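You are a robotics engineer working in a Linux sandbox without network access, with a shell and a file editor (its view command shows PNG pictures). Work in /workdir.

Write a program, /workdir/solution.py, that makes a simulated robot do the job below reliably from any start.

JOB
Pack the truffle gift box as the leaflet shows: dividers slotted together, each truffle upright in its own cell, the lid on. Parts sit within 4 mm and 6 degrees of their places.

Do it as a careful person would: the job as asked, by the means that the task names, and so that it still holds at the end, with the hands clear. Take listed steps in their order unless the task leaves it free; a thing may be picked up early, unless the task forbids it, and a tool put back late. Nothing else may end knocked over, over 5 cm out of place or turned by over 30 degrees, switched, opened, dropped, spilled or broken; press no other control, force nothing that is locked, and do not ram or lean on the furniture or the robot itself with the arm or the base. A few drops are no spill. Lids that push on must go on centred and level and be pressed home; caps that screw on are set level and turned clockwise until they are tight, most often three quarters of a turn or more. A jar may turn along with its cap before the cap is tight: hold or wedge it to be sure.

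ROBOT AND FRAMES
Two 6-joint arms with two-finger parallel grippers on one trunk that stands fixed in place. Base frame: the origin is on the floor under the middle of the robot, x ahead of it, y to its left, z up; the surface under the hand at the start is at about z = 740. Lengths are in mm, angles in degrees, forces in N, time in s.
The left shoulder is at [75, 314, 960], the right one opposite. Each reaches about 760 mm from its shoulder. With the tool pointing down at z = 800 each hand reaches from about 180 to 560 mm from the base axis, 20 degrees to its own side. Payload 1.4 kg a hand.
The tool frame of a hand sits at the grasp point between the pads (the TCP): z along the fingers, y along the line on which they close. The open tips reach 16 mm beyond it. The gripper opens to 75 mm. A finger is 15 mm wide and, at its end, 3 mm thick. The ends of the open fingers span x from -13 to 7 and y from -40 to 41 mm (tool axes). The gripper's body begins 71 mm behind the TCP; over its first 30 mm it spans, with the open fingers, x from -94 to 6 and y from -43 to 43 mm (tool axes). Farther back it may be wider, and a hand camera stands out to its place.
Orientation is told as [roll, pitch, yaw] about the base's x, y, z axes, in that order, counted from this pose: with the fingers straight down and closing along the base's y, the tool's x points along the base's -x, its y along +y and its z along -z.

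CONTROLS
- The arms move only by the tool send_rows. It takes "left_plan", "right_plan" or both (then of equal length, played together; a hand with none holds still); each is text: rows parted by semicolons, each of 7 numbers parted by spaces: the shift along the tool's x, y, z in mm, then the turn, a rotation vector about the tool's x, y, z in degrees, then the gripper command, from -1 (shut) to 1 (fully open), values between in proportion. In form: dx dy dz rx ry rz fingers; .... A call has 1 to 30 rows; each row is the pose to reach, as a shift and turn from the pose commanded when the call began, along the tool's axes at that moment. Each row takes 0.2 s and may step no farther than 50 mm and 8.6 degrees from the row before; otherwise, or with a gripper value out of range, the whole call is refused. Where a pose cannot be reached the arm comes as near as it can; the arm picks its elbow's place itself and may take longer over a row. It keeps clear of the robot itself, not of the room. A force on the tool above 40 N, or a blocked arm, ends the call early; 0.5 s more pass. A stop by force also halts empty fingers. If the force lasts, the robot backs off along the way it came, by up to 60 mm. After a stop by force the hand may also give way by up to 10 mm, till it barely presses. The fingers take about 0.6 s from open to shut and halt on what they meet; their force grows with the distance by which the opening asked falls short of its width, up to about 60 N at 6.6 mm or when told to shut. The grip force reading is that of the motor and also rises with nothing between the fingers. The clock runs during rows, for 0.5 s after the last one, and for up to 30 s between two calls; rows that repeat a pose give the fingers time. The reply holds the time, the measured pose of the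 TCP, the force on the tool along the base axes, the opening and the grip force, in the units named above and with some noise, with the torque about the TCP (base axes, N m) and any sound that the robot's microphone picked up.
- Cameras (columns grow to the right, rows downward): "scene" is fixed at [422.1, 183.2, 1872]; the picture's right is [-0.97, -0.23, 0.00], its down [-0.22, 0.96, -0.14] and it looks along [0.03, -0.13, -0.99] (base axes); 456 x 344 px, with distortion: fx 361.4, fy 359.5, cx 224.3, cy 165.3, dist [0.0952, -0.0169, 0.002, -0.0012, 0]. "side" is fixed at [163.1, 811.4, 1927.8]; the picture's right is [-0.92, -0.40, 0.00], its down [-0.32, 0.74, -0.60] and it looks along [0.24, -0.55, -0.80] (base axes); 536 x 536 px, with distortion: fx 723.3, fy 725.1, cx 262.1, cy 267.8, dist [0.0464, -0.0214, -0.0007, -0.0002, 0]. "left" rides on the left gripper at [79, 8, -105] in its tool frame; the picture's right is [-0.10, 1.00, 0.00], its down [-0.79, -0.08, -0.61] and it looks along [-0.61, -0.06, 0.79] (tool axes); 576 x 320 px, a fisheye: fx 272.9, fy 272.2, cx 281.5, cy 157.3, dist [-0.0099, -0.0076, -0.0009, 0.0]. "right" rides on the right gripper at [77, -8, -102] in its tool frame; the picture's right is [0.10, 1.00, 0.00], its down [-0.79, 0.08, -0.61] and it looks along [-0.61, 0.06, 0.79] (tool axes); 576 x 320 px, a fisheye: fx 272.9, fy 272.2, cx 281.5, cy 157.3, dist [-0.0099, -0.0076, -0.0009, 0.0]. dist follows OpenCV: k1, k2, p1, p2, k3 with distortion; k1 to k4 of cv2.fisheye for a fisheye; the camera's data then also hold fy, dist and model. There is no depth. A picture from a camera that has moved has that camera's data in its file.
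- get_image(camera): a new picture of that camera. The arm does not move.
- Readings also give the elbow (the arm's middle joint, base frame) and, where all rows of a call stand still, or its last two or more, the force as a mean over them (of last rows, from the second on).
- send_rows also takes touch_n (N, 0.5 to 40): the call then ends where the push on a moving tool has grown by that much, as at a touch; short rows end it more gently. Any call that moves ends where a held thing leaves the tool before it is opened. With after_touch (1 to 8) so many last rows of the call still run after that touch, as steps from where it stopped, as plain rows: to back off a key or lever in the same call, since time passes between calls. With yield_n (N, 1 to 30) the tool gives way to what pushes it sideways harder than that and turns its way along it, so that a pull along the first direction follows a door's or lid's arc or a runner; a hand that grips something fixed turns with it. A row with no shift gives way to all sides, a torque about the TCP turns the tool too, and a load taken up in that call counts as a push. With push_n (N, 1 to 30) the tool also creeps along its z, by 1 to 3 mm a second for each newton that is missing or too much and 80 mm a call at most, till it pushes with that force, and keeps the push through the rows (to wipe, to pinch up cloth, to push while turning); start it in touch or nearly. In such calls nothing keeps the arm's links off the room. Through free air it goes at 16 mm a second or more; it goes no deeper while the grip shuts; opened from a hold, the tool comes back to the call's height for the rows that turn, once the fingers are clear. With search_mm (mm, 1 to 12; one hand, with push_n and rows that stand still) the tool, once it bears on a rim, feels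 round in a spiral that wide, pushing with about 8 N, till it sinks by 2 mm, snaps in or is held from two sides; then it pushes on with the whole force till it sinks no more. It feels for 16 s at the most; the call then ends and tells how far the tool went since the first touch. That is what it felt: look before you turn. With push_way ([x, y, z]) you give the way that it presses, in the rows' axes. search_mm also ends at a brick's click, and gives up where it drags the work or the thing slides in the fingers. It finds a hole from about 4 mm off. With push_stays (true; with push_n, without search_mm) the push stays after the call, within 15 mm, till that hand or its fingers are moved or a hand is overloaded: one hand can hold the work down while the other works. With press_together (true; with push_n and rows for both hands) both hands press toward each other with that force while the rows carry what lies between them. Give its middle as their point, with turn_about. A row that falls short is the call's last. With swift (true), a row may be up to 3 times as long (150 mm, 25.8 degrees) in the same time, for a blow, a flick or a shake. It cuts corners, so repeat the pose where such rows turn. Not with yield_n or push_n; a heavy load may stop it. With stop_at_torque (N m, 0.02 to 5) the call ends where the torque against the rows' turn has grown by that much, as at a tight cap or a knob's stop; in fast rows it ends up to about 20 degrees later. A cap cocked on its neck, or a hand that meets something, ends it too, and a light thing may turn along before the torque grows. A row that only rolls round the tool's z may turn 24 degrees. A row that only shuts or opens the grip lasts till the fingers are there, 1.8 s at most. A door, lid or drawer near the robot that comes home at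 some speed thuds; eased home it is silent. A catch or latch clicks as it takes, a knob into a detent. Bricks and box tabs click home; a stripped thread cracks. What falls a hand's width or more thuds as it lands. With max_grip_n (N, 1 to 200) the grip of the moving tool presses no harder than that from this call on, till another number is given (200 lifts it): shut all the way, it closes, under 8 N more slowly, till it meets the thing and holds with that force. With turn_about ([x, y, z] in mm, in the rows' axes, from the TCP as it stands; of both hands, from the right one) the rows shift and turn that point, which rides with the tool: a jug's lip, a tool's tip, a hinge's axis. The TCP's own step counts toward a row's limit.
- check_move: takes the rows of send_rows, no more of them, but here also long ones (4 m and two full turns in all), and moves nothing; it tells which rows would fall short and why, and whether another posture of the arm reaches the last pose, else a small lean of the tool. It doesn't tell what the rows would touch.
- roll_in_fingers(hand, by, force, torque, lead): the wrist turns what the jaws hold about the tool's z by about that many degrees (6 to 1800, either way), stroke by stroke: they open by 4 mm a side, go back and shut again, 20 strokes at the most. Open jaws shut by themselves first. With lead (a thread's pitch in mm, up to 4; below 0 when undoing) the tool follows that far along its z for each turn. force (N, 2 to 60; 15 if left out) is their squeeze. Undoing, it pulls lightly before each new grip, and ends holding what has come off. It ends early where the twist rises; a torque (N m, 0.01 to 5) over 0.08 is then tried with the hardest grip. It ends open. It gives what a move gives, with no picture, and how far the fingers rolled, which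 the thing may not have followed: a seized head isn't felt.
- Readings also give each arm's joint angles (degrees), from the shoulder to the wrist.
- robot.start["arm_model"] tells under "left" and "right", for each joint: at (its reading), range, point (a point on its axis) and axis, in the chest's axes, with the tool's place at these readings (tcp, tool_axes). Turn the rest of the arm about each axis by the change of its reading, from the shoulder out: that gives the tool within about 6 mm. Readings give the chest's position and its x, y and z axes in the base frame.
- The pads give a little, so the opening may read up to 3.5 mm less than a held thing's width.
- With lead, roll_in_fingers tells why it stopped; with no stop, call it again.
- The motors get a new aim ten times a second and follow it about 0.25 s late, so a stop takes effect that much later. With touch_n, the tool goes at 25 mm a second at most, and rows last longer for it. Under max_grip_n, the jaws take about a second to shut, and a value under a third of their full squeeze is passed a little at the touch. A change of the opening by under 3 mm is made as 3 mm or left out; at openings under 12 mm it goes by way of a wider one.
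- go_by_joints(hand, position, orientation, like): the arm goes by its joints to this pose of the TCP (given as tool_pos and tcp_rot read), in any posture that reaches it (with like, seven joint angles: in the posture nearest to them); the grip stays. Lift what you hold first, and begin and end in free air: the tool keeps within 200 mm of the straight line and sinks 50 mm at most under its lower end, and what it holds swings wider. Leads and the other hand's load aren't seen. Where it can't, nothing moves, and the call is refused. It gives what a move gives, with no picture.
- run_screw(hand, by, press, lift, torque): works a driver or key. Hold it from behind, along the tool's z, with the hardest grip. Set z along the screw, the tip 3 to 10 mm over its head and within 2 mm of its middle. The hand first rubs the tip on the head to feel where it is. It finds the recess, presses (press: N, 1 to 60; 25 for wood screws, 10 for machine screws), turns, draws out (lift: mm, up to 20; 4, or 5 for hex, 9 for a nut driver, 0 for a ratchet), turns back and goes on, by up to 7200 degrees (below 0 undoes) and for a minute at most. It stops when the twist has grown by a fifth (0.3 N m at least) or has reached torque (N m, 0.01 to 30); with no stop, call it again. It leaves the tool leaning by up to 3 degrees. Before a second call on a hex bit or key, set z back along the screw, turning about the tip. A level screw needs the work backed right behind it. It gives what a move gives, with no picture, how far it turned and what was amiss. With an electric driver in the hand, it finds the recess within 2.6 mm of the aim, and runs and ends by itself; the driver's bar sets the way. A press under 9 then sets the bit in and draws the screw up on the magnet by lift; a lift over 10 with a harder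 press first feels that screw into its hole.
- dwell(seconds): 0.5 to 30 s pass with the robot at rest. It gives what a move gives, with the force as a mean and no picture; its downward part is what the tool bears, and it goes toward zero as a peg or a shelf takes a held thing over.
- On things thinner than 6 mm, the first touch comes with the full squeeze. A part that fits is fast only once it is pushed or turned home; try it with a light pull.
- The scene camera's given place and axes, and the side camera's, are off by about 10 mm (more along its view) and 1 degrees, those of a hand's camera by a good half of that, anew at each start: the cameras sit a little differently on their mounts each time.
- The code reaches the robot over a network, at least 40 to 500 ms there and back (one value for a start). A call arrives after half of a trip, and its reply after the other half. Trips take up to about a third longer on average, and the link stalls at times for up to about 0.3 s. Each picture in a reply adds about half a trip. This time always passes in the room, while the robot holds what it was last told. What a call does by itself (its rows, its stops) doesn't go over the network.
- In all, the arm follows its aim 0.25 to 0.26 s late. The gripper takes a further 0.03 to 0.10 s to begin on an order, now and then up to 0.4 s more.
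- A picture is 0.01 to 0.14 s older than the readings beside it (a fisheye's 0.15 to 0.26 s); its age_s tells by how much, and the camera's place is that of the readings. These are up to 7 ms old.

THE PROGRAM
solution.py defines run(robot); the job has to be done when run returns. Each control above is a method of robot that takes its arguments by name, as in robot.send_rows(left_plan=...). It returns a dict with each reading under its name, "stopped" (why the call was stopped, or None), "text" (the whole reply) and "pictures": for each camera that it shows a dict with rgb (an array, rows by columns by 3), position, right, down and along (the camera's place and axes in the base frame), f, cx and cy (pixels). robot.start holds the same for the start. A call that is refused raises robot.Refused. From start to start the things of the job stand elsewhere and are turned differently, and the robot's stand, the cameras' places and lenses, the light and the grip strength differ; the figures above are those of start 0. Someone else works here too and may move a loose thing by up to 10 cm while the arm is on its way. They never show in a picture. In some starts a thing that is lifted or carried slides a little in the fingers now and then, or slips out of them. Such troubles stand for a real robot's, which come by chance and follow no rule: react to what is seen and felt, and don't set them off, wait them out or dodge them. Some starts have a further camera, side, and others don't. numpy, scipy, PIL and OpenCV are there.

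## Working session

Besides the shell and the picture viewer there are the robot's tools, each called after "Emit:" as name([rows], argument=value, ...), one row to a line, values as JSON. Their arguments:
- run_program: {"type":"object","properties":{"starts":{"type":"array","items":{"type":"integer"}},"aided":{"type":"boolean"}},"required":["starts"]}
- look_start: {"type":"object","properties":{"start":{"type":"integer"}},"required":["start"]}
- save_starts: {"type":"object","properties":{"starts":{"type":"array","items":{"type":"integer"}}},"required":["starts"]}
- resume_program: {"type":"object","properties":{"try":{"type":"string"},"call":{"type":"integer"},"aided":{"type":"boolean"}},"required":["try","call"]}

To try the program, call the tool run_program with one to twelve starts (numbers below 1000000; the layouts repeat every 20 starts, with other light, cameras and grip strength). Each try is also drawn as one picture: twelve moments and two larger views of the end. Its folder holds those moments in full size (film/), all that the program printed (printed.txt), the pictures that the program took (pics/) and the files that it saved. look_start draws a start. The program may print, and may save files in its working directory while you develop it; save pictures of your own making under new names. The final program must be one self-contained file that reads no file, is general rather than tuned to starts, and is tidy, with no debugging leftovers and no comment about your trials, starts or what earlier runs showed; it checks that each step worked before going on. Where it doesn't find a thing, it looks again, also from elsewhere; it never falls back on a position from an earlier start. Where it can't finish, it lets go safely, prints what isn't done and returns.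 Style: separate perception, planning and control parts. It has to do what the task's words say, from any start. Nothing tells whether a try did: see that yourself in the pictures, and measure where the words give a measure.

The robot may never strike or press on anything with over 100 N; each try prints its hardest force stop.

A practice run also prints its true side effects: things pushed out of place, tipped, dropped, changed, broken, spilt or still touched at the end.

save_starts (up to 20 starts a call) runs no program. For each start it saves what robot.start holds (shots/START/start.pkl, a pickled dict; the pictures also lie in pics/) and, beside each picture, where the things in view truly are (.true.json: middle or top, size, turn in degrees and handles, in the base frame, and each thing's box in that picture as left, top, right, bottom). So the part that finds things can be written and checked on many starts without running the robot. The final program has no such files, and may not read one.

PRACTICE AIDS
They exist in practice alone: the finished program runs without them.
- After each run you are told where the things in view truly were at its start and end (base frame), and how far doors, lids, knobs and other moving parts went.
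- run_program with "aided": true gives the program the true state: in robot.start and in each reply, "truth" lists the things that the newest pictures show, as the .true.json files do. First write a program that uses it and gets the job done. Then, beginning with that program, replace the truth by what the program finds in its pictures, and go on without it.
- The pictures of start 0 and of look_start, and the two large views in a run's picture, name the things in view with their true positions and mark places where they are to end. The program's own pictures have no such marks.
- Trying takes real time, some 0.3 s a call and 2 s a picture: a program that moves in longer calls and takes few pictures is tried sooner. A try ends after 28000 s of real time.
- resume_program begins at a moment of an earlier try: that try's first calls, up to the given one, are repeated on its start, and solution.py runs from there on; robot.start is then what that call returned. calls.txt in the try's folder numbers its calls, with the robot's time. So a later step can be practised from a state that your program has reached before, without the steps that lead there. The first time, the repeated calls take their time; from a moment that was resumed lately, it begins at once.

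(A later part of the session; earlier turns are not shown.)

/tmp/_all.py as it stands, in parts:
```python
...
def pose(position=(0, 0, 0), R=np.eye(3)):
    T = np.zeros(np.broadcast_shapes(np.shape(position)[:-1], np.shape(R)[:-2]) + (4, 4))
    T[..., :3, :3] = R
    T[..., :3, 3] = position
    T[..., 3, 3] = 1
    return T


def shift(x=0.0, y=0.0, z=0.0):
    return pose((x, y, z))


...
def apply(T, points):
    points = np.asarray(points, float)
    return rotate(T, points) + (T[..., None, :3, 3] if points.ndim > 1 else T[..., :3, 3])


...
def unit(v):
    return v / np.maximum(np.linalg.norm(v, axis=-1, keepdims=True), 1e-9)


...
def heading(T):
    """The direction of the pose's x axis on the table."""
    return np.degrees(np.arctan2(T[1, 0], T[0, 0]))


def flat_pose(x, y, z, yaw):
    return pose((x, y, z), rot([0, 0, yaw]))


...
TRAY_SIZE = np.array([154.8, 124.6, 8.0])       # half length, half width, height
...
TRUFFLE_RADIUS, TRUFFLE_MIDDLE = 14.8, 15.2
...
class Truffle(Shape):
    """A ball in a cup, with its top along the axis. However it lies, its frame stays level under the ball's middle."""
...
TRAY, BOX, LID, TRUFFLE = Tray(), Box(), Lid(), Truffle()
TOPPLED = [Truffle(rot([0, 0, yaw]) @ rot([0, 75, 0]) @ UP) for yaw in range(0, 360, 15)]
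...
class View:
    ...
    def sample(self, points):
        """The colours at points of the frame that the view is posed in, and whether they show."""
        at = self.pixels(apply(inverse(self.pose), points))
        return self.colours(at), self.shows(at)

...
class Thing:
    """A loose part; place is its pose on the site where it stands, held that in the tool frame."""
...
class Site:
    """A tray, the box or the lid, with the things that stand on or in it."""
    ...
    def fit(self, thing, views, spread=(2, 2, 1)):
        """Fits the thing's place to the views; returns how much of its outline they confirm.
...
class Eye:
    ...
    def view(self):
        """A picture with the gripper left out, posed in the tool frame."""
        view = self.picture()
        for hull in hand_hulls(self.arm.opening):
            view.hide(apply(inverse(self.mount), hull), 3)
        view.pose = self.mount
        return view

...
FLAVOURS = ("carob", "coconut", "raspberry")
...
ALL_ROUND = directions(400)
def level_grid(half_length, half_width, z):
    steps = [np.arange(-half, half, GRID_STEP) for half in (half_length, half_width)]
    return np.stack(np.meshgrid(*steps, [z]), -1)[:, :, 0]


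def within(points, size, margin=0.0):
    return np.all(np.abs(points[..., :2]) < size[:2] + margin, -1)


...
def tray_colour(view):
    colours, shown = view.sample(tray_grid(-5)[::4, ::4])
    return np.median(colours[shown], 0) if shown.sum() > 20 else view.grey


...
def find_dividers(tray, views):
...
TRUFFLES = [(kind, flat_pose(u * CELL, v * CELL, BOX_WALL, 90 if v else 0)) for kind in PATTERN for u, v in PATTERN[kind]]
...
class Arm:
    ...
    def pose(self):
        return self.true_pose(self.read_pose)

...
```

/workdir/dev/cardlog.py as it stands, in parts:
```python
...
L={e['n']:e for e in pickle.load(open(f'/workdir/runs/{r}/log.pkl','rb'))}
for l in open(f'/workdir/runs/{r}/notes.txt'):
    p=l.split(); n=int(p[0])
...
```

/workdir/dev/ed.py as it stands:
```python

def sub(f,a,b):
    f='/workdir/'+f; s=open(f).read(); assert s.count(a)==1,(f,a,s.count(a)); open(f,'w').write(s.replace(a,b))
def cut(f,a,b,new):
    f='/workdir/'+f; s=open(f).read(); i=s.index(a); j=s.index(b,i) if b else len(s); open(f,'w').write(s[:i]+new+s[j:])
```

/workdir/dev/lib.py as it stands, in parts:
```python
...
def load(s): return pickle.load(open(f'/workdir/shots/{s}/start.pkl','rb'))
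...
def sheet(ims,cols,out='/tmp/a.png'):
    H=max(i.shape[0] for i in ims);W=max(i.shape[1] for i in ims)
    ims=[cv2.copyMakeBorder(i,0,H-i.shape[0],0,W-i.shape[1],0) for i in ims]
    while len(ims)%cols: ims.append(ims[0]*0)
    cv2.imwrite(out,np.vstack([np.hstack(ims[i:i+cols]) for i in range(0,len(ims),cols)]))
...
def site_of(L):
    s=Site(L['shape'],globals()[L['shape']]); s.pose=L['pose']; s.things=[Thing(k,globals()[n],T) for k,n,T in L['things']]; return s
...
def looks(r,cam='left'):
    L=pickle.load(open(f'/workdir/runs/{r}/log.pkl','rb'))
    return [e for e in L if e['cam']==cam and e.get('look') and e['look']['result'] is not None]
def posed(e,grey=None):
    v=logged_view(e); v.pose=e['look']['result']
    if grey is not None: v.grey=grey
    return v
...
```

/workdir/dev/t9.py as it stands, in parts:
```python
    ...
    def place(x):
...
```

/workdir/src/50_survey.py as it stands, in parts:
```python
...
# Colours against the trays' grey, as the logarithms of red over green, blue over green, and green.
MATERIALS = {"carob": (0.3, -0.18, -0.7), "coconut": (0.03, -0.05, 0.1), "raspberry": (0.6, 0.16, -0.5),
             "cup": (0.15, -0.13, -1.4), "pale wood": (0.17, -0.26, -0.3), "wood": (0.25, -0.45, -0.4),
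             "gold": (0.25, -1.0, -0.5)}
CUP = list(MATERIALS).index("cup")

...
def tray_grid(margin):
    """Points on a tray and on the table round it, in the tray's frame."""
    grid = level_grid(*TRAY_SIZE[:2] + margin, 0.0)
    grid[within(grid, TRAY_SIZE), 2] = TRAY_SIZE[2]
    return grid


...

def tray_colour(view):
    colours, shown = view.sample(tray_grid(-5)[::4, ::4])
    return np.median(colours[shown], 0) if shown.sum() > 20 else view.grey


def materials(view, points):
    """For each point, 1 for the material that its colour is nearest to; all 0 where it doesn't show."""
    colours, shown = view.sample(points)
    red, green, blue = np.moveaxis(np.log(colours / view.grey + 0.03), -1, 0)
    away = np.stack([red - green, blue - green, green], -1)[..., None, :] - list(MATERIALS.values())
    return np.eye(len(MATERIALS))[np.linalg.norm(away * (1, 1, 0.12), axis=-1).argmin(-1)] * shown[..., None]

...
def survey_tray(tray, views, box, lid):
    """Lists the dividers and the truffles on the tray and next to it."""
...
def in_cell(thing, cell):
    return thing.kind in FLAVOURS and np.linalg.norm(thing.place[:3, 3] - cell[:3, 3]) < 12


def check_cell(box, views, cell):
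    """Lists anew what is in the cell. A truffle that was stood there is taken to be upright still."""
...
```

View /tmp/a.png

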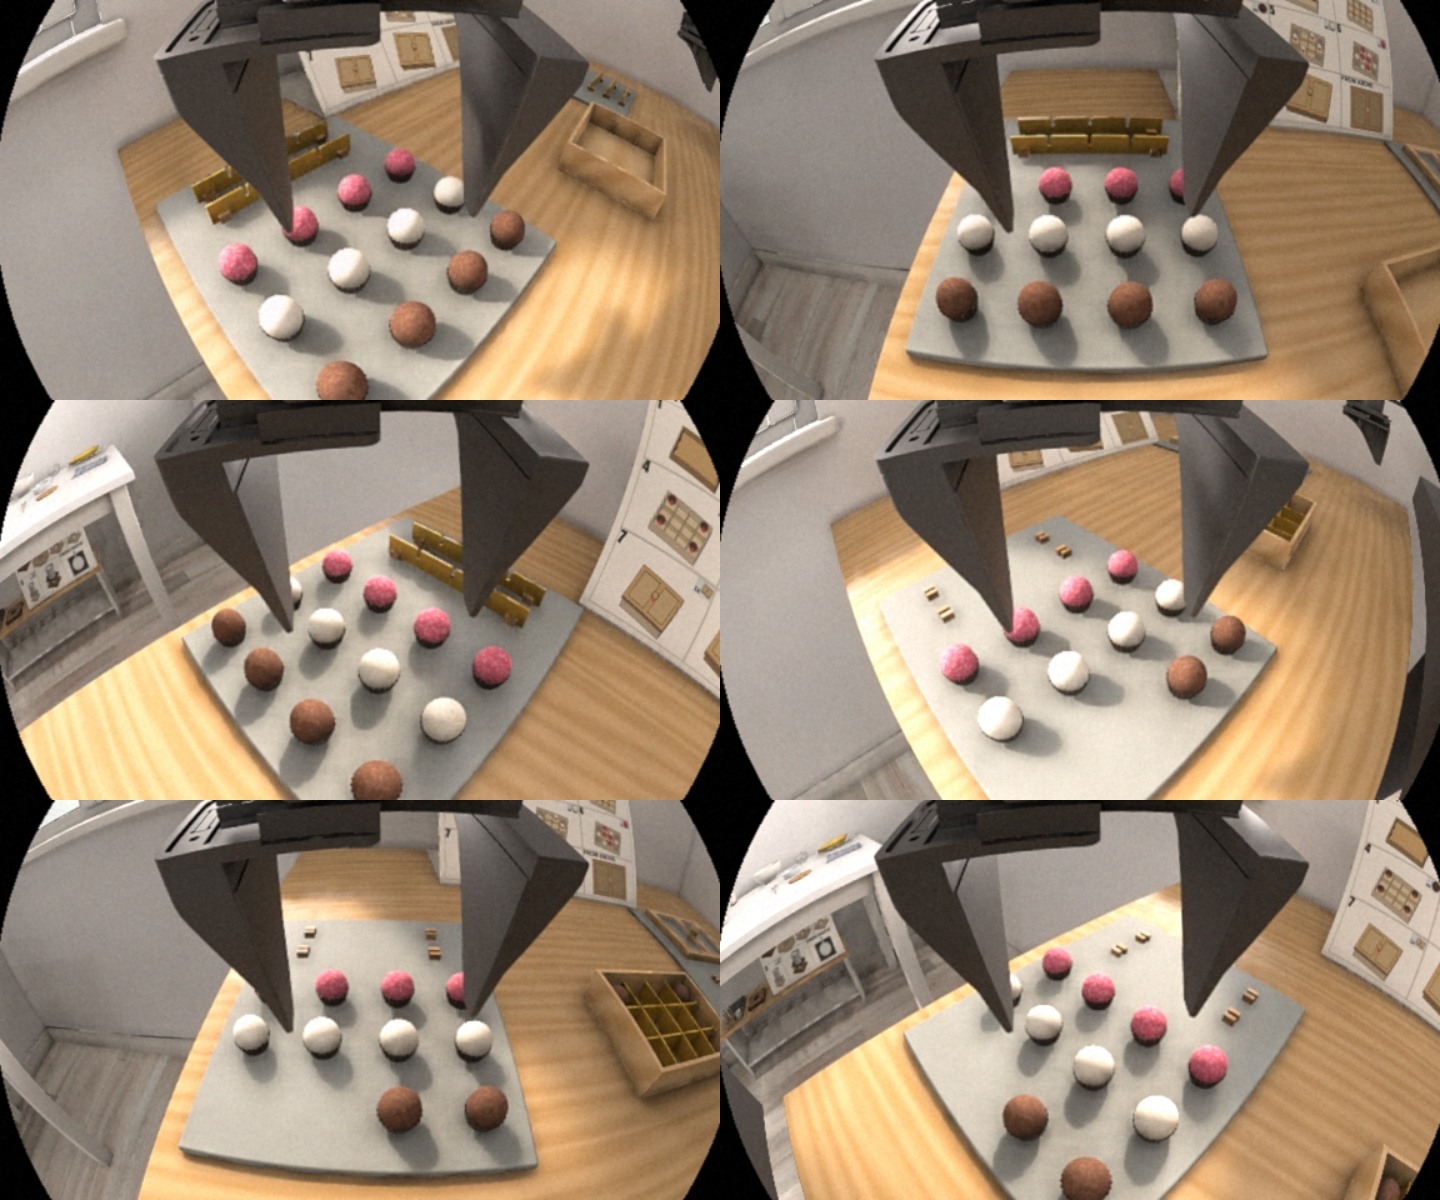

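```bash
cd /workdir; cat > dev/col1.py <<'EOF'
exec(open('/workdir/dev/lib.py').read())
import os
def feat(view,P):
    c,sh=view.sample(P); r,g,b=np.moveaxis(np.log(c/view.grey+0.03),-1,0); return np.stack([r-g,b-g,g],-1)[sh]
OUT={}
for d in sorted(glob.glob('runs/*/log.pkl')):
    r=d.split('/')[1]
    if r[:3] not in ('020','021','022','023','024','025','028','031','035'): continue
    try: E=looks(r)
    except Exception as x: continue
    S=[e for e in E if e['look']['shape'] in('TRAY','MAT')][:3]
    if len(S)<3 or S[0]['n']>70: continue
    grey=tray_colour(posed(S[0])); V=[posed(e,grey) for e in S]
    T=S[-1]['look']['pose']; s=1 if T[0,0]>0 else -1
    row={}
    tray=Site('t',TRAY); tray.pose=T
    # nominal truffle places: refined by fitting
    for k,x in zip(FLAVOURS,(-115,-55,5)):
        F=[]
        for y in (-87,-29,29,87):
            t=Thing(k,TRUFFLE,pose((s*x,y,8))); sup=tray.fit(t,V,(6,4,1))
            if sup<0.6: continue
            P=apply(t.place,Truffle.CENTRE)+TRUFFLE_RADIUS*ALL_ROUND
            for v in V:
                f=(unit(v.pose[:3,3]-P)*ALL_ROUND).sum(1); F.append(feat(v,P[(f>0.5)&(ALL_ROUND[:,2]>0.2)]))
        row[k]=np.vstack(F) if F else np.zeros((0,3))
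    G=level_grid(200,170,0.)[::2,::2].reshape(-1,3); G=G[~within(G,TRAY_SIZE,20)]; W=apply(T,G); G=G[(W[:,0]<700)&(W[:,1]<T[1,3]+100)&((W[:,0]<480)|(W[:,1]>T[1,3]-100))]
    row['wood']=np.vstack([feat(v,G) for v in V])
    OUT[r]=row
    print(r,grey.round(),*[k[:3]+' '+str(np.median(v,0)) for k,v in row.items() if len(v)],flush=True)
pickle.dump(OUT,open('/tmp/col1.pkl','wb'))
EOF
python dev/col1.py 2>&1 | cut -c1-170
```

```text
020_start8 [150. 138. 134.] car [ 0.29 -0.19 -0.64] coc [-0.01 -0.02  0.34] ras [ 0.56  0.19 -0.39] woo [ 0.17 -0.34  0.24]
022_start13 [147. 145. 146.] car [ 0.29 -0.16 -0.61] coc [ 0.01 -0.04  0.33] ras [ 0.57  0.18 -0.34] woo [ 0.18 -0.31  0.17]
022_start8 [155. 139. 134.] car [ 0.27 -0.19 -0.51] coc [-0.04 -0.01  0.44] ras [ 0.52  0.18 -0.26] woo [ 0.12 -0.33  0.37]
024_start0 [139. 133. 134.] car [ 0.31 -0.18 -0.62] coc [ 0.02 -0.04  0.37] ras [ 0.59  0.17 -0.27] woo [ 0.19 -0.3   0.2 ]
024_start1 [146. 144. 155.] car [ 0.28 -0.16 -0.64] coc [ 0.01 -0.05  0.31] ras [ 0.57  0.17 -0.36] woo [ 0.17 -0.3   0.19]
024_start2 [126. 123. 124.] car [ 0.32 -0.19 -0.61] coc [ 0.03 -0.05  0.41] ras [ 0.6   0.17 -0.21] woo [ 0.2  -0.31  0.18]
024_start3 [122. 127. 127.] car [ 0.3  -0.18 -0.52] coc [ 0.02 -0.04  0.44] ras [ 0.59  0.17 -0.27] woo [ 0.19 -0.32  0.17]
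025_start104 [144. 139. 132.] car [ 0.32 -0.19 -0.62] coc [ 0.02 -0.03  0.32] ras [ 0.58  0.18 -0.3 ] woo [ 0.18 -0.3   0.19]
025_start105 [126. 121. 119.] car [ 0.31 -0.17 -0.62] coc [ 0.02 -0.03  0.39] ras [ 0.6   0.18 -0.24] woo [ 0.19 -0.3   0.22]
025_start106 [121. 119. 122.] car [ 0.31 -0.18 -0.6 ] coc [ 0.02 -0.05  0.46] ras [ 0.6   0.17 -0.19] woo [ 0.19 -0.3   0.21]
025_start107 [103.  97.  91.] car [ 0.31 -0.2  -0.59] coc [ 0.   -0.03  0.43] ras [ 0.59  0.19 -0.18] woo [ 0.17 -0.3   0.28]
025_start109 [110. 101.  97.] car [ 0.3  -0.18 -0.55] coc [-0.   -0.03  0.49] ras [ 0.58  0.19 -0.17] woo [ 0.17 -0.3   0.28]
025_start110 [143. 139. 128.] car [ 0.31 -0.19 -0.71] coc [ 0.01 -0.03  0.24] ras [ 0.6   0.18 -0.41] woo [ 0.19 -0.31  0.15]
025_start111 [121. 120. 124.] car [ 0.31 -0.18 -0.57] coc [ 0.02 -0.05  0.43] ras [ 0.59  0.17 -0.19] woo [ 0.19 -0.3   0.21]
025_start112 [128. 122. 116.] car [ 0.29 -0.18 -0.51] coc [-0.   -0.03  0.4 ] ras [ 0.58  0.18 -0.28] woo [ 0.16 -0.31  0.33]
028_start106 [125. 122. 126.] car [ 0.3  -0.18 -0.58] coc [ 0.02 -0.05  0.45] ras [ 0.59  0.17 -0.19] woo [ 0.18 -0.3   0.22]
028_start109 [110. 102.  98.] car [ 0.31 -0.18 -0.56] coc [ 0.01 -0.03  0.47] ras [ 0.59  0.19 -0.21] woo [ 0.18 -0.3   0.26]
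028_start110 [143. 139. 128.] car [ 0.31 -0.19 -0.7 ] coc [ 0.02 -0.03  0.25] ras [ 0.6   0.18 -0.41] woo [ 0.19 -0.31  0.15]
028_start112 [112. 107. 102.] car [ 0.29 -0.18 -0.41] coc [-0.   -0.03  0.5 ] ras [ 0.59  0.19 -0.21] woo [ 0.17 -0.31  0.35]
031_start108 [129. 129. 129.] car [ 0.32 -0.18 -0.65] coc [ 0.03 -0.04  0.37] ras [ 0.61  0.18 -0.3 ] woo [ 0.2  -0.3   0.19]
031_start113 [145. 124. 110.] car [ 0.29 -0.19 -0.44] coc [-0.02 -0.02  0.47] ras [ 0.56  0.19 -0.23] woo [ 0.15 -0.31  0.34]
031_start114 [119. 108. 104.] car [ 0.3  -0.19 -0.47] coc [-0.   -0.04  0.5 ] ras [ 0.58  0.18 -0.19] woo [ 0.17 -0.31  0.3 ]
031_start115 [102.  96.  95.] car [ 0.33 -0.21 -0.44] coc [ 0.02 -0.04  0.5 ] ras [ 0.61  0.18 -0.2 ] woo [ 0.18 -0.31  0.3 ]
031_start116 [106. 106. 108.] car [ 0.31 -0.18 -0.66] coc [ 0.01 -0.04  0.41] ras [ 0.6   0.19 -0.24] woo [ 0.18 -0.3   0.23]
031_start117 [125. 132. 144.] car [ 0.31 -0.17 -0.65] coc [ 0.04 -0.05  0.34] ras [ 0.61  0.17 -0.27] woo [ 0.2  -0.3   0.22]
031_start118 [113. 106. 103.] car [ 0.28 -0.17 -0.46] coc [-0.01 -0.03  0.47] ras [ 0.58  0.19 -0.25] woo [ 0.16 -0.31  0.26]
031_start119 [123. 115. 112.] car [ 0.31 -0.19 -0.6 ] coc [ 0.02 -0.05  0.37] ras [ 0.61  0.17 -0.32] woo [ 0.19 -0.33  0.13]
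035_start1001 [115. 120. 127.] car [ 0.31 -0.18 -0.54] coc [ 0.03 -0.06  0.48] ras [ 0.6   0.17 -0.18] woo [ 0.19 -0.3   0.23]
035_start1002 [128. 127. 127.] car [ 0.32 -0.18 -0.6 ] coc [ 0.03 -0.04  0.38] ras [ 0.6   0.18 -0.25] woo [ 0.19 -0.3   0.2 ]
035_start1003 [107. 111. 117.] car [ 0.3  -0.18 -0.45] coc [ 0.02 -0.05  0.51] ras [ 0.6   0.18 -0.2 ] woo [ 0.19 -0.3   0.37]
035_start1008 [176. 135. 115.] car [ 0.28 -0.21 -0.51] coc [-0.04 -0.03  0.35] ras [ 0.51  0.17 -0.27] woo [-0.05 -0.32  0.44]
035_start1015 [157. 131. 121.] car [ 0.22 -0.19 -0.45] coc [-0.1  -0.02  0.43] ras [ 0.48  0.18 -0.29] woo [ 0.04 -0.29  0.45]
```

```bash
cd /workdir; cat > /tmp/e.py <<'EOF'
import sys; sys.path.insert(0,'/workdir/dev')
from ed import *
sub('src/50_survey.py','''def tray_colour(view):
    colours, shown = view.sample(tray_grid(-5)[::4, ::4])
    return np.median(colours[shown], 0) if shown.sum() > 20 else view.grey
''','''def tray_colour(view):
    """The tray's own colour: the commonest tint on it, which neither shadows nor the things on it shift."""
    colours, shown = view.sample(tray_grid(-5)[::4, ::4])
    if shown.sum() <= 20:
        return view.grey
    colours = colours[shown] + 1
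    tints = np.log(colours / colours[:, 1:2])
    alike = np.linalg.norm(tints[:, None] - tints, axis=-1) < 0.06
    plain = alike[alike.sum(1).argmax()]
    return np.exp(np.median(tints[plain], 0)) * np.median(colours[plain, 1])
''')
EOF
python /tmp/e.py; python dev/col1.py 2>&1 | cut -c1-170; grep -n "tray_colour\|\.grey" src/*.py
```

```text
020_start8 [156. 152. 147.] car [ 0.34 -0.19 -0.73] coc [ 0.03 -0.02  0.25] ras [ 0.61  0.19 -0.48] woo [ 0.22 -0.33  0.15]
022_start13 [157. 162. 164.] car [ 0.32 -0.17 -0.71] coc [ 0.05 -0.04  0.22] ras [ 0.61  0.17 -0.45] woo [ 0.22 -0.31  0.07]
022_start8 [161. 156. 150.] car [ 0.34 -0.19 -0.61] coc [ 0.03 -0.01  0.33] ras [ 0.59  0.18 -0.37] woo [ 0.19 -0.33  0.26]
024_start0 [142. 140. 140.] car [ 0.34 -0.17 -0.67] coc [ 0.05 -0.04  0.32] ras [ 0.62  0.18 -0.32] woo [ 0.21 -0.29  0.15]
024_start1 [148. 154. 165.] car [ 0.32 -0.16 -0.7 ] coc [ 0.05 -0.05  0.24] ras [ 0.61  0.18 -0.42] woo [ 0.21 -0.3   0.13]
024_start2 [131. 130. 130.] car [ 0.34 -0.18 -0.66] coc [ 0.05 -0.04  0.36] ras [ 0.61  0.18 -0.27] woo [ 0.21 -0.3   0.13]
024_start3 [127. 137. 135.] car [ 0.33 -0.17 -0.59] coc [ 0.05 -0.03  0.38] ras [ 0.62  0.18 -0.34] woo [ 0.22 -0.31  0.1 ]
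025_start104 [146. 144. 137.] car [ 0.34 -0.19 -0.65] coc [ 0.04 -0.03  0.28] ras [ 0.6   0.18 -0.34] woo [ 0.21 -0.3   0.16]
025_start105 [129. 128. 125.] car [ 0.33 -0.17 -0.67] coc [ 0.05 -0.03  0.34] ras [ 0.62  0.18 -0.29] woo [ 0.21 -0.3   0.16]
025_start106 [124. 126. 128.] car [ 0.34 -0.17 -0.65] coc [ 0.05 -0.04  0.4 ] ras [ 0.62  0.18 -0.24] woo [ 0.21 -0.29  0.16]
025_start107 [107. 106.  99.] car [ 0.35 -0.19 -0.67] coc [ 0.05 -0.03  0.34] ras [ 0.64  0.19 -0.26] woo [ 0.21 -0.29  0.2 ]
025_start109 [112. 108. 104.] car [ 0.34 -0.18 -0.61] coc [ 0.05 -0.03  0.43] ras [ 0.63  0.19 -0.24] woo [ 0.22 -0.3   0.21]
025_start110 [147. 146. 133.] car [ 0.33 -0.18 -0.76] coc [ 0.04 -0.03  0.2 ] ras [ 0.62  0.19 -0.45] woo [ 0.21 -0.3   0.1 ]
025_start111 [124. 126. 129.] car [ 0.33 -0.17 -0.62] coc [ 0.05 -0.04  0.39] ras [ 0.62  0.18 -0.24] woo [ 0.21 -0.29  0.16]
025_start112 [131. 130. 123.] car [ 0.33 -0.17 -0.57] coc [ 0.04 -0.03  0.33] ras [ 0.62  0.19 -0.34] woo [ 0.21 -0.31  0.26]
028_start106 [128. 129. 131.] car [ 0.33 -0.17 -0.63] coc [ 0.05 -0.04  0.4 ] ras [ 0.62  0.18 -0.24] woo [ 0.21 -0.29  0.17]
028_start109 [112. 109. 104.] car [ 0.34 -0.18 -0.62] coc [ 0.05 -0.03  0.4 ] ras [ 0.63  0.19 -0.27] woo [ 0.22 -0.3   0.2 ]
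028_start110 [146. 145. 133.] car [ 0.33 -0.18 -0.74] coc [ 0.04 -0.02  0.2 ] ras [ 0.62  0.19 -0.45] woo [ 0.21 -0.3   0.11]
028_start112 [114. 114. 108.] car [ 0.33 -0.17 -0.47] coc [ 0.04 -0.03  0.44] ras [ 0.63  0.19 -0.27] woo [ 0.21 -0.31  0.3 ]
031_start108 [134. 135. 135.] car [ 0.33 -0.18 -0.7 ] coc [ 0.05 -0.04  0.32] ras [ 0.62  0.18 -0.34] woo [ 0.21 -0.29  0.15]
031_start113 [149. 133. 118.] car [ 0.33 -0.18 -0.51] coc [ 0.03 -0.02  0.39] ras [ 0.6   0.19 -0.3 ] woo [ 0.2  -0.3   0.27]
031_start114 [123. 117. 111.] car [ 0.34 -0.18 -0.55] coc [ 0.04 -0.03  0.42] ras [ 0.62  0.19 -0.27] woo [ 0.21 -0.29  0.22]
031_start115 [110. 105. 102.] car [ 0.35 -0.19 -0.53] coc [ 0.04 -0.02  0.41] ras [ 0.63  0.2  -0.29] woo [ 0.2  -0.29  0.21]
031_start116 [109. 113. 115.] car [ 0.35 -0.17 -0.72] coc [ 0.05 -0.03  0.34] ras [ 0.64  0.2  -0.31] woo [ 0.21 -0.29  0.16]
031_start117 [128. 138. 150.] car [ 0.33 -0.16 -0.69] coc [ 0.06 -0.05  0.29] ras [ 0.62  0.18 -0.32] woo [ 0.22 -0.29  0.17]
031_start118 [117. 116. 114.] car [ 0.34 -0.17 -0.55] coc [ 0.05 -0.04  0.38] ras [ 0.63  0.18 -0.34] woo [ 0.22 -0.31  0.16]
031_start119 [128. 124. 120.] car [ 0.34 -0.18 -0.67] coc [ 0.05 -0.04  0.29] ras [ 0.64  0.18 -0.39] woo [ 0.23 -0.32  0.05]
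035_start1001 [118. 127. 133.] car [ 0.34 -0.17 -0.6 ] coc [ 0.06 -0.05  0.42] ras [ 0.63  0.18 -0.23] woo [ 0.22 -0.29  0.18]
035_start1002 [132. 133. 133.] car [ 0.33 -0.18 -0.65] coc [ 0.05 -0.04  0.33] ras [ 0.62  0.18 -0.29] woo [ 0.21 -0.29  0.15]
035_start1003 [109. 118. 124.] car [ 0.33 -0.17 -0.51] coc [ 0.06 -0.04  0.45] ras [ 0.63  0.19 -0.26] woo [ 0.22 -0.29  0.31]
035_start1008 [179. 146. 124.] car [ 0.34 -0.2  -0.58] coc [ 0.02 -0.02  0.27] ras [ 0.57  0.17 -0.35] woo [ 0.01 -0.31  0.36]
035_start1015 [174. 165. 152.] car [ 0.34 -0.19 -0.67] coc [ 0.03 -0.02  0.2 ] ras [ 0.6   0.18 -0.52] woo [ 0.17 -0.28  0.22]
src/30_view.py:45:        self.grey = np.full(3, 125.0)
src/45_eye.py:89:        self.grey = None
src/45_eye.py:147:        if self.grey is None and site.shape is TRAY:
src/45_eye.py:148:            self.grey = tray_colour(view)
src/45_eye.py:149:        view.grey = view.grey if self.grey is None else self.grey
src/50_survey.py:44:def tray_colour(view):
src/50_survey.py:48:        return view.grey
src/50_survey.py:59:    red, green, blue = np.moveaxis(np.log(colours / view.grey + 0.03), -1, 0)
src/50_survey.py:161:        share = np.clip((yellowness(colours) - yellowness(tray_colour(view)) - 0.06) / 0.12, 0, 1)
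```

```bash
cd /workdir; nproc; cat > /tmp/e.py <<'EOF'
import sys; sys.path.insert(0,'/workdir/dev')
from ed import *
cut('src/50_survey.py','MATERIALS = {','CUP = list','''MATERIALS = {"carob": (0.33, -0.18, -0.75), "coconut": (0.05, -0.04, 0.05), "raspberry": (0.62, 0.17, -0.55),
             "cup": (0.18, -0.13, -1.45), "pale wood": (0.2, -0.26, -0.35), "wood": (0.28, -0.45, -0.45),
             "gold": (0.28, -1.0, -0.55)}
''')
EOF
python /tmp/e.py
cat > dev/reg1.py <<'EOF'
"""regression: tray survey and box inspection on logged pictures"""
exec(open('/workdir/dev/lib.py').read())
import os, collections
from multiprocessing import Pool
REC=[]
def note(tag,*a,**k): REC.append((tag,*a))
def one(r):
    cv2.setNumThreads(1)
    try: E=looks(r)
    except Exception as x: return
    S=[e for e in E if e['look']['shape'] in('TRAY','MAT')][:3]
    if len(S)<3 or S[0]['n']>70: return
    grey=tray_colour(posed(S[0])); V=[posed(e,grey) for e in S]
    tray=Site('t',TRAY); tray.pose=S[-1]['look']['pose']
    far=Site('b',BOX); far.pose=flat_pose(405,15,740,90); lid=Site('l',LID); lid.pose=flat_pose(600,-300,740,90)
    REC.clear(); survey_tray(tray,V,far,lid)
    c=collections.Counter(t.kind[:3]+('' if t.shape not in TOPPLED else '!') for t in tray.things)
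    pk=sorted(a[1] for a in REC if a[0]=='peak')[::-1]
    out='%s %s peaks %.2f|%.2f'%(r,dict(c),pk[min(11,len(pk)-1)],pk[12] if len(pk)>12 else 0)
    ns=[int(l.split()[0]) for l in open(f'runs/{r}/notes.txt') if l.split()[2]=='inspect']
    if ns:
        I=[e for e in E if ns[0]-5<=e['n']<=ns[0] and e['look']['shape']=='BOX'][-2:]
        box=site_of(I[-1]['look']); V=[posed(e,grey) for e in I]; res=[]
        for kind,cell in TRUFFLES:
            REC.clear(); check_cell(box,V,cell); f=[a for a in REC if a[0]=='flavour'][0]
            v=f[3][:3]*(0.4,1,1); k=FLAVOURS.index(kind)
            res.append((f[2],v[k]/max(np.delete(v,k).max(),.1),f[3][k],next((t.kind for t in box.things if in_cell(t,cell)),None)==kind))
        res=np.array(res); out+=' | box share %.2f ratio %.1f votes %.0f ok %d'%(*res[:,:3].min(0),res[:,3].sum())
    return out
rs=[d.split('/')[1] for a in sys.argv[1:] for d in sorted(glob.glob(f'runs/{a}*/log.pkl'))]
with Pool(int(os.environ.get('J',4))) as p:
    for o in p.imap(one,rs):
        if o: print(o,flush=True)
EOF
time OMP_NUM_THREADS=1 python dev/reg1.py 020 024 025 031 035 2>&1 | cut -c1-170
```

```text
2
020_start8 {'car': 4, 'ras': 2, 'coc': 4, 'ras!': 1} peaks 0.37|0.34
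024_start0 {'lon': 2, 'car': 4, 'coc': 4, 'ras': 4} peaks 0.57|0.31
024_start1 {'lon': 2, 'car': 4, 'ras': 4, 'coc': 4} peaks 0.52|0.32
024_start2 {'lon': 2, 'car': 4, 'ras': 4, 'coc': 4} peaks 0.56|0.33
024_start3 {'lon': 2, 'car': 4, 'ras': 4, 'coc': 4} peaks 0.48|0.35
025_start104 {'lon': 2, 'car': 4, 'ras': 4, 'coc': 4} peaks 0.53|0.37
025_start105 {'lon': 2, 'car': 4, 'coc': 4, 'ras': 4} peaks 0.59|0.00
025_start106 {'lon': 2, 'car': 4, 'coc': 4, 'ras': 4} peaks 0.58|0.31
025_start107 {'lon': 2, 'car': 4, 'coc': 4, 'ras': 4} peaks 0.58|0.00
025_start109 {'lon': 2, 'car': 4, 'coc': 4, 'ras': 4} peaks 0.59|0.32
025_start110 {'lon': 2, 'car': 4, 'ras': 4, 'coc': 4} peaks 0.55|0.34
025_start111 {'lon': 2, 'car': 4, 'ras': 4, 'coc': 4} peaks 0.58|0.36
025_start112 {'lon': 3, 'car': 4, 'coc': 4, 'ras': 4} peaks 0.63|0.35
031_start108 {'lon': 2, 'car': 4, 'ras': 4, 'coc': 4} peaks 0.55|0.31 | box share 0.85 ratio 79.5 votes 80 ok 12
031_start113 {'lon': 2, 'car': 4, 'ras': 4, 'coc': 4} peaks 0.55|0.31 | box share 0.83 ratio 52.5 votes 66 ok 12
031_start114 {'lon': 2, 'car': 4, 'coc': 4, 'ras': 4} peaks 0.57|0.31 | box share 0.84 ratio 58.6 votes 83 ok 12
031_start115 {'lon': 2, 'car': 4, 'coc': 4, 'ras': 4} peaks 0.57|0.34
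031_start116 {'lon': 2, 'car': 4, 'ras': 4, 'coc': 4} peaks 0.56|0.33 | box share 0.86 ratio 58.3 votes 73 ok 12
031_start117 {'lon': 2, 'car': 4, 'ras': 4, 'coc': 4} peaks 0.54|0.36 | box share 0.86 ratio 42.3 votes 69 ok 12
031_start118 {'lon': 2, 'car': 4, 'coc': 4, 'ras': 4} peaks 0.56|0.35 | box share 0.83 ratio 88.4 votes 75 ok 12
031_start119 {'lon': 2, 'car': 4, 'ras': 4, 'coc': 4} peaks 0.54|0.37 | box share 0.79 ratio 54.6 votes 71 ok 12
035_start1001 {'lon': 2, 'car': 4, 'coc': 4, 'ras': 4} peaks 0.58|0.00 | box share 0.87 ratio 57.8 votes 88 ok 12
035_start1002 {'lon': 2, 'car': 4, 'ras': 4, 'coc': 4} peaks 0.50|0.33 | box share 0.80 ratio 39.4 votes 64 ok 12
035_start1003 {'lon': 2, 'car': 4, 'coc': 4, 'ras': 4} peaks 0.61|0.31 | box share 0.87 ratio 89.4 votes 68 ok 12
035_start1008 {'lon': 2, 'car': 4, 'ras': 4, 'coc': 4} peaks 0.50|0.35 | box share 0.72 ratio 42.5 votes 69 ok 12
035_start1015 {'lon': 2, 'car': 4, 'coc': 4, 'ras': 4} peaks 0.56|0.33 | box share 0.89 ratio 45.4 votes 61 ok 12
real	1m30.301s
user	2m50.410s
sys	0m5.046s
```

```bash
cd /workdir; grep -m2 " survey " runs/025_start112/notes.txt runs/020_start8/notes.txt | cut -c1-260; cat > /tmp/t.py <<'EOF'
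exec(open('/workdir/dev/lib.py').read())
def note(tag,*a,**k):
    if tag in('bar',) or (tag=='fit' and 'div' in a[0]): print(tag,*a)
ims=[]
for r in ('025_start112','020_start8'):
    E=looks(r); S=[e for e in E if e['look']['shape'] in('TRAY','MAT')][:3]
    print([e['n'] for e in S])
    grey=tray_colour(posed(S[0])); V=[posed(e,grey) for e in S]
    tray=Site('t',TRAY); tray.pose=S[-1]['look']['pose']; find_dividers(tray,V); print([(t.kind,t.place[:2,3],heading(t.place)) for t in tray.things])
    ims+=[v.rgb[::-1,::-1,::-1] for v in V]
sheet(ims,3)
EOF
python /tmp/t.py
```

```text
runs/025_start112/notes.txt:  50  100 survey [('lon', 700, 346), ('lon', 658, 347), ('lon', 723, 335), ('car', 469, 436), ('car', 469, 378), ('car', 468, 320), ('car', 467, 262), ('coc', 529, 377), ('ras', 589, 376), ('coc', 528, 261), ('coc', 528, 319), ('ras
runs/025_start112/notes.txt: 114  259 survey [('sho', 522, -274), ('sho', 487, -274), ('sho', 452, -274)]
[46, 48, 50]
bar 0.9133099317550659 [115.2  -2.1   8. ] 90.0 157.5
fit long divider 0.6254545454545455 [ 0.38 -1.17 -0.53  0.15]
bar 0.9065799117088318 [75.2 -2.1  8. ] 90.0 157.5
fit long divider 0.742671009771987 [ 0.35  0.7  -0.28 -5.6 ]
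bar 0.47853702306747437 [140.2 -17.1   8. ] 90.0 140.0
fit long divider 0.36363636363636365 [ 8.    0.94 -0.24 -0.03]
[('long divider', array([116.37,  -0.47]), np.float64(89.46582404247026)), ('long divider', array([74.5, -0.5]), np.float64(89.72285203539772)), ('long divider', array([140.2, -12.1]), np.float64(89.99999999999999))]
[62, 72, 74]
[]
```

View /tmp/a.png

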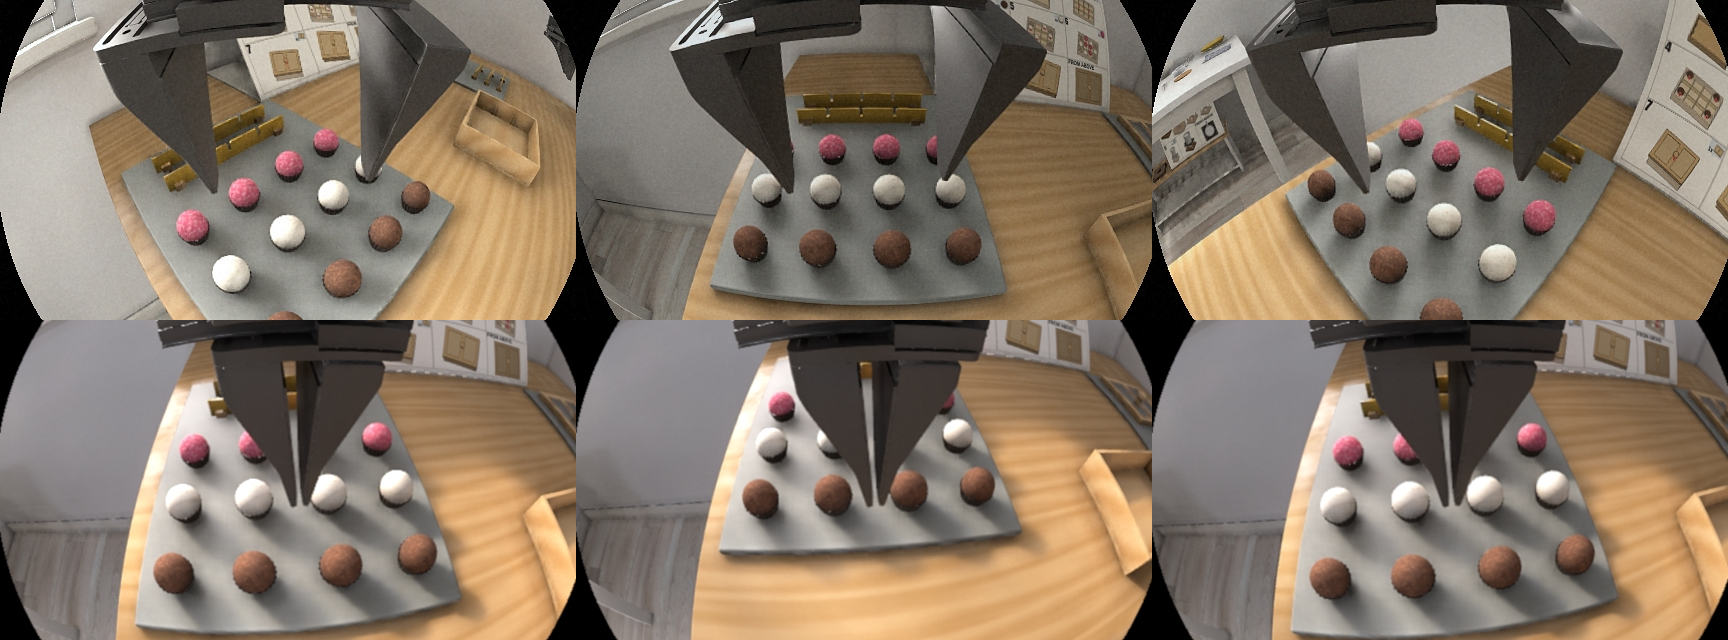

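```bash
cd /workdir; cat > dev/reg2.py <<'EOF'
"""regression: dividers in all logged tray surveys"""
exec(open('/workdir/dev/lib.py').read())
REC=[]
def note(tag,*a,**k): REC.append((tag,*a))
for d in [d for a in sys.argv[1:] for d in sorted(glob.glob(f'runs/{a}*/log.pkl'))]:
    r=d.split('/')[1]; L=pickle.load(open(d,'rb')); out=[]
    for n in [int(l.split()[0]) for l in open(f'runs/{r}/notes.txt') if l.split()[2]=='survey']:
        S=[e for e in L if n-5<=e['n']<=n and e.get('look') and e['look']['result'] is not None and e['look']['shape'] in('TRAY','MAT')]
        if not S: continue
        tray=Site('t',TRAY); tray.pose=S[-1]['look']['pose']; REC.clear(); find_dividers(tray,[posed(e) for e in S])
        s=''
        for a in REC: s+=' %.2f/%d'%(a[1],a[4]) if a[0]=='bar' else '/%.2f'%a[2]
        if s: out.append(S[0]['cam'][0]+s)
    print(r[:3],r[9:],' | '.join(out),flush=True)
EOF
python dev/reg2.py 024 025 028 031 035 | cut -c1-220
```

```text
024 0 l 0.81/152/0.69 0.71/152/0.60 | r 0.80/113/0.71 0.76/112/0.86 0.74/113/0.90
024 1 l 0.91/152/0.63 0.87/152/0.50 0.36/120/0.19 | r 0.86/112/0.83 0.78/115/0.85 0.74/112/0.94
024 2 l 0.84/153/0.61 0.81/152/0.67 | r 0.81/115/0.85 0.75/115/0.86 0.74/113/0.94
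024 3 l 0.88/152/0.82 0.85/152/0.67 | r 0.79/112/0.68 0.72/115/0.82 0.67/112/0.88
025 104 l 0.79/151/0.55 0.78/150/0.59 | r 0.77/113/0.73 0.73/113/0.89 0.67/112/0.89
025 105 l 0.85/155/0.70 0.74/153/0.60 | r 0.76/115/0.80 0.68/115/0.86 0.67/113/0.96
025 106 l 0.91/155/0.84 0.86/153/0.75 0.36/162/0.24 | l 0.86/153/0.81 | r 0.81/113/0.82 0.75/115/0.91 0.72/114/0.82
025 107 l 0.83/153/0.82 0.78/153/0.69 | r 0.74/115/0.68 0.68/113/0.83 0.65/115/0.93
025 109 l 0.93/155/0.74 0.89/155/0.78 | r 0.83/115/0.80 0.77/115/0.87 0.66/114/0.90
025 110 l 0.85/152/0.64 0.85/153/0.70
025 111 l 0.87/155/0.64 0.83/155/0.79 0.36/148/0.25 | r 0.72/112/0.73 0.66/113/0.84 0.62/112/0.80
025 112 l 0.91/157/0.63 0.91/157/0.74 0.48/140/0.36 | r 0.80/115/0.82 0.68/115/0.85 0.62/112/0.90
028 106 l 0.92/155/0.79 0.84/153/0.73 0.33/164/0.22 | l 0.83/155/0.47 | r 0.80/115/0.87 0.73/116/0.86 0.69/111/0.95
028 109 l 0.90/155/0.71 0.82/147/0.54
028 110 l 0.85/152/0.56 0.82/152/0.59 0.35/153/0.09 | r 0.80/113/0.74 0.73/112/0.85 0.69/112/0.92
028 112 l 0.93/157/0.83 0.90/157/0.62 0.47/142/0.30 | r 0.81/115/0.82 0.69/115/0.86 0.62/112/0.91
031 108 l 0.83/153/0.64 0.76/152/0.54 0.35/126/0.16 | r 0.82/113/0.77 0.73/115/0.80 0.70/111/0.88
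031 113 l 0.80/152/0.84 0.76/155/0.69 | r 0.78/113/0.73 0.71/115/0.82 0.70/114/0.94
031 114 l 0.90/155/0.69 0.84/152/0.60 | r 0.74/113/0.83 0.66/115/0.85 0.65/115/0.92
031 115 l 0.79/152/0.62 0.73/150/0.45 | r 0.82/115/0.81 0.77/115/0.88 0.75/115/0.93
031 116 l 0.85/155/0.52 0.81/157/0.51 0.39/166/0.15 | r 0.79/112/0.77 0.73/115/0.85 0.71/112/0.90
031 117 l 0.86/153/0.59 0.78/152/0.76 0.38/120/0.12 | r 0.77/111/0.72 0.70/115/0.87 0.69/112/0.82
031 118 l 0.93/155/0.82 0.87/153/0.79 0.38/137/0.15 | r 0.79/113/0.77 0.71/115/0.89 0.66/114/0.89
031 119 l 0.87/155/0.59 0.85/153/0.74 | r 0.85/112/0.73 0.77/115/0.87 0.72/114/0.92
035 1001 l 0.91/153/0.69 0.85/152/0.66 | r 0.91/112/0.80 0.86/112/0.85 0.82/114/0.91
035 1002 l 0.85/155/0.63 0.80/155/0.68 | r 0.76/112/0.74 0.68/113/0.84 0.67/112/0.92
035 1003 l 0.94/157/0.88 0.89/157/0.81 0.42/161/0.25 | r 0.86/115/0.82 0.80/115/0.95 0.80/115/0.88
035 1008 l 0.65/145/0.56 0.63/152/0.65 | r 0.76/112/0.79 0.70/113/0.79 0.62/114/0.87
035 1015 l 0.82/155/0.70 0.75/152/0.54 | r 0.81/115/0.84 0.76/115/0.86 0.72/115/0.93
```

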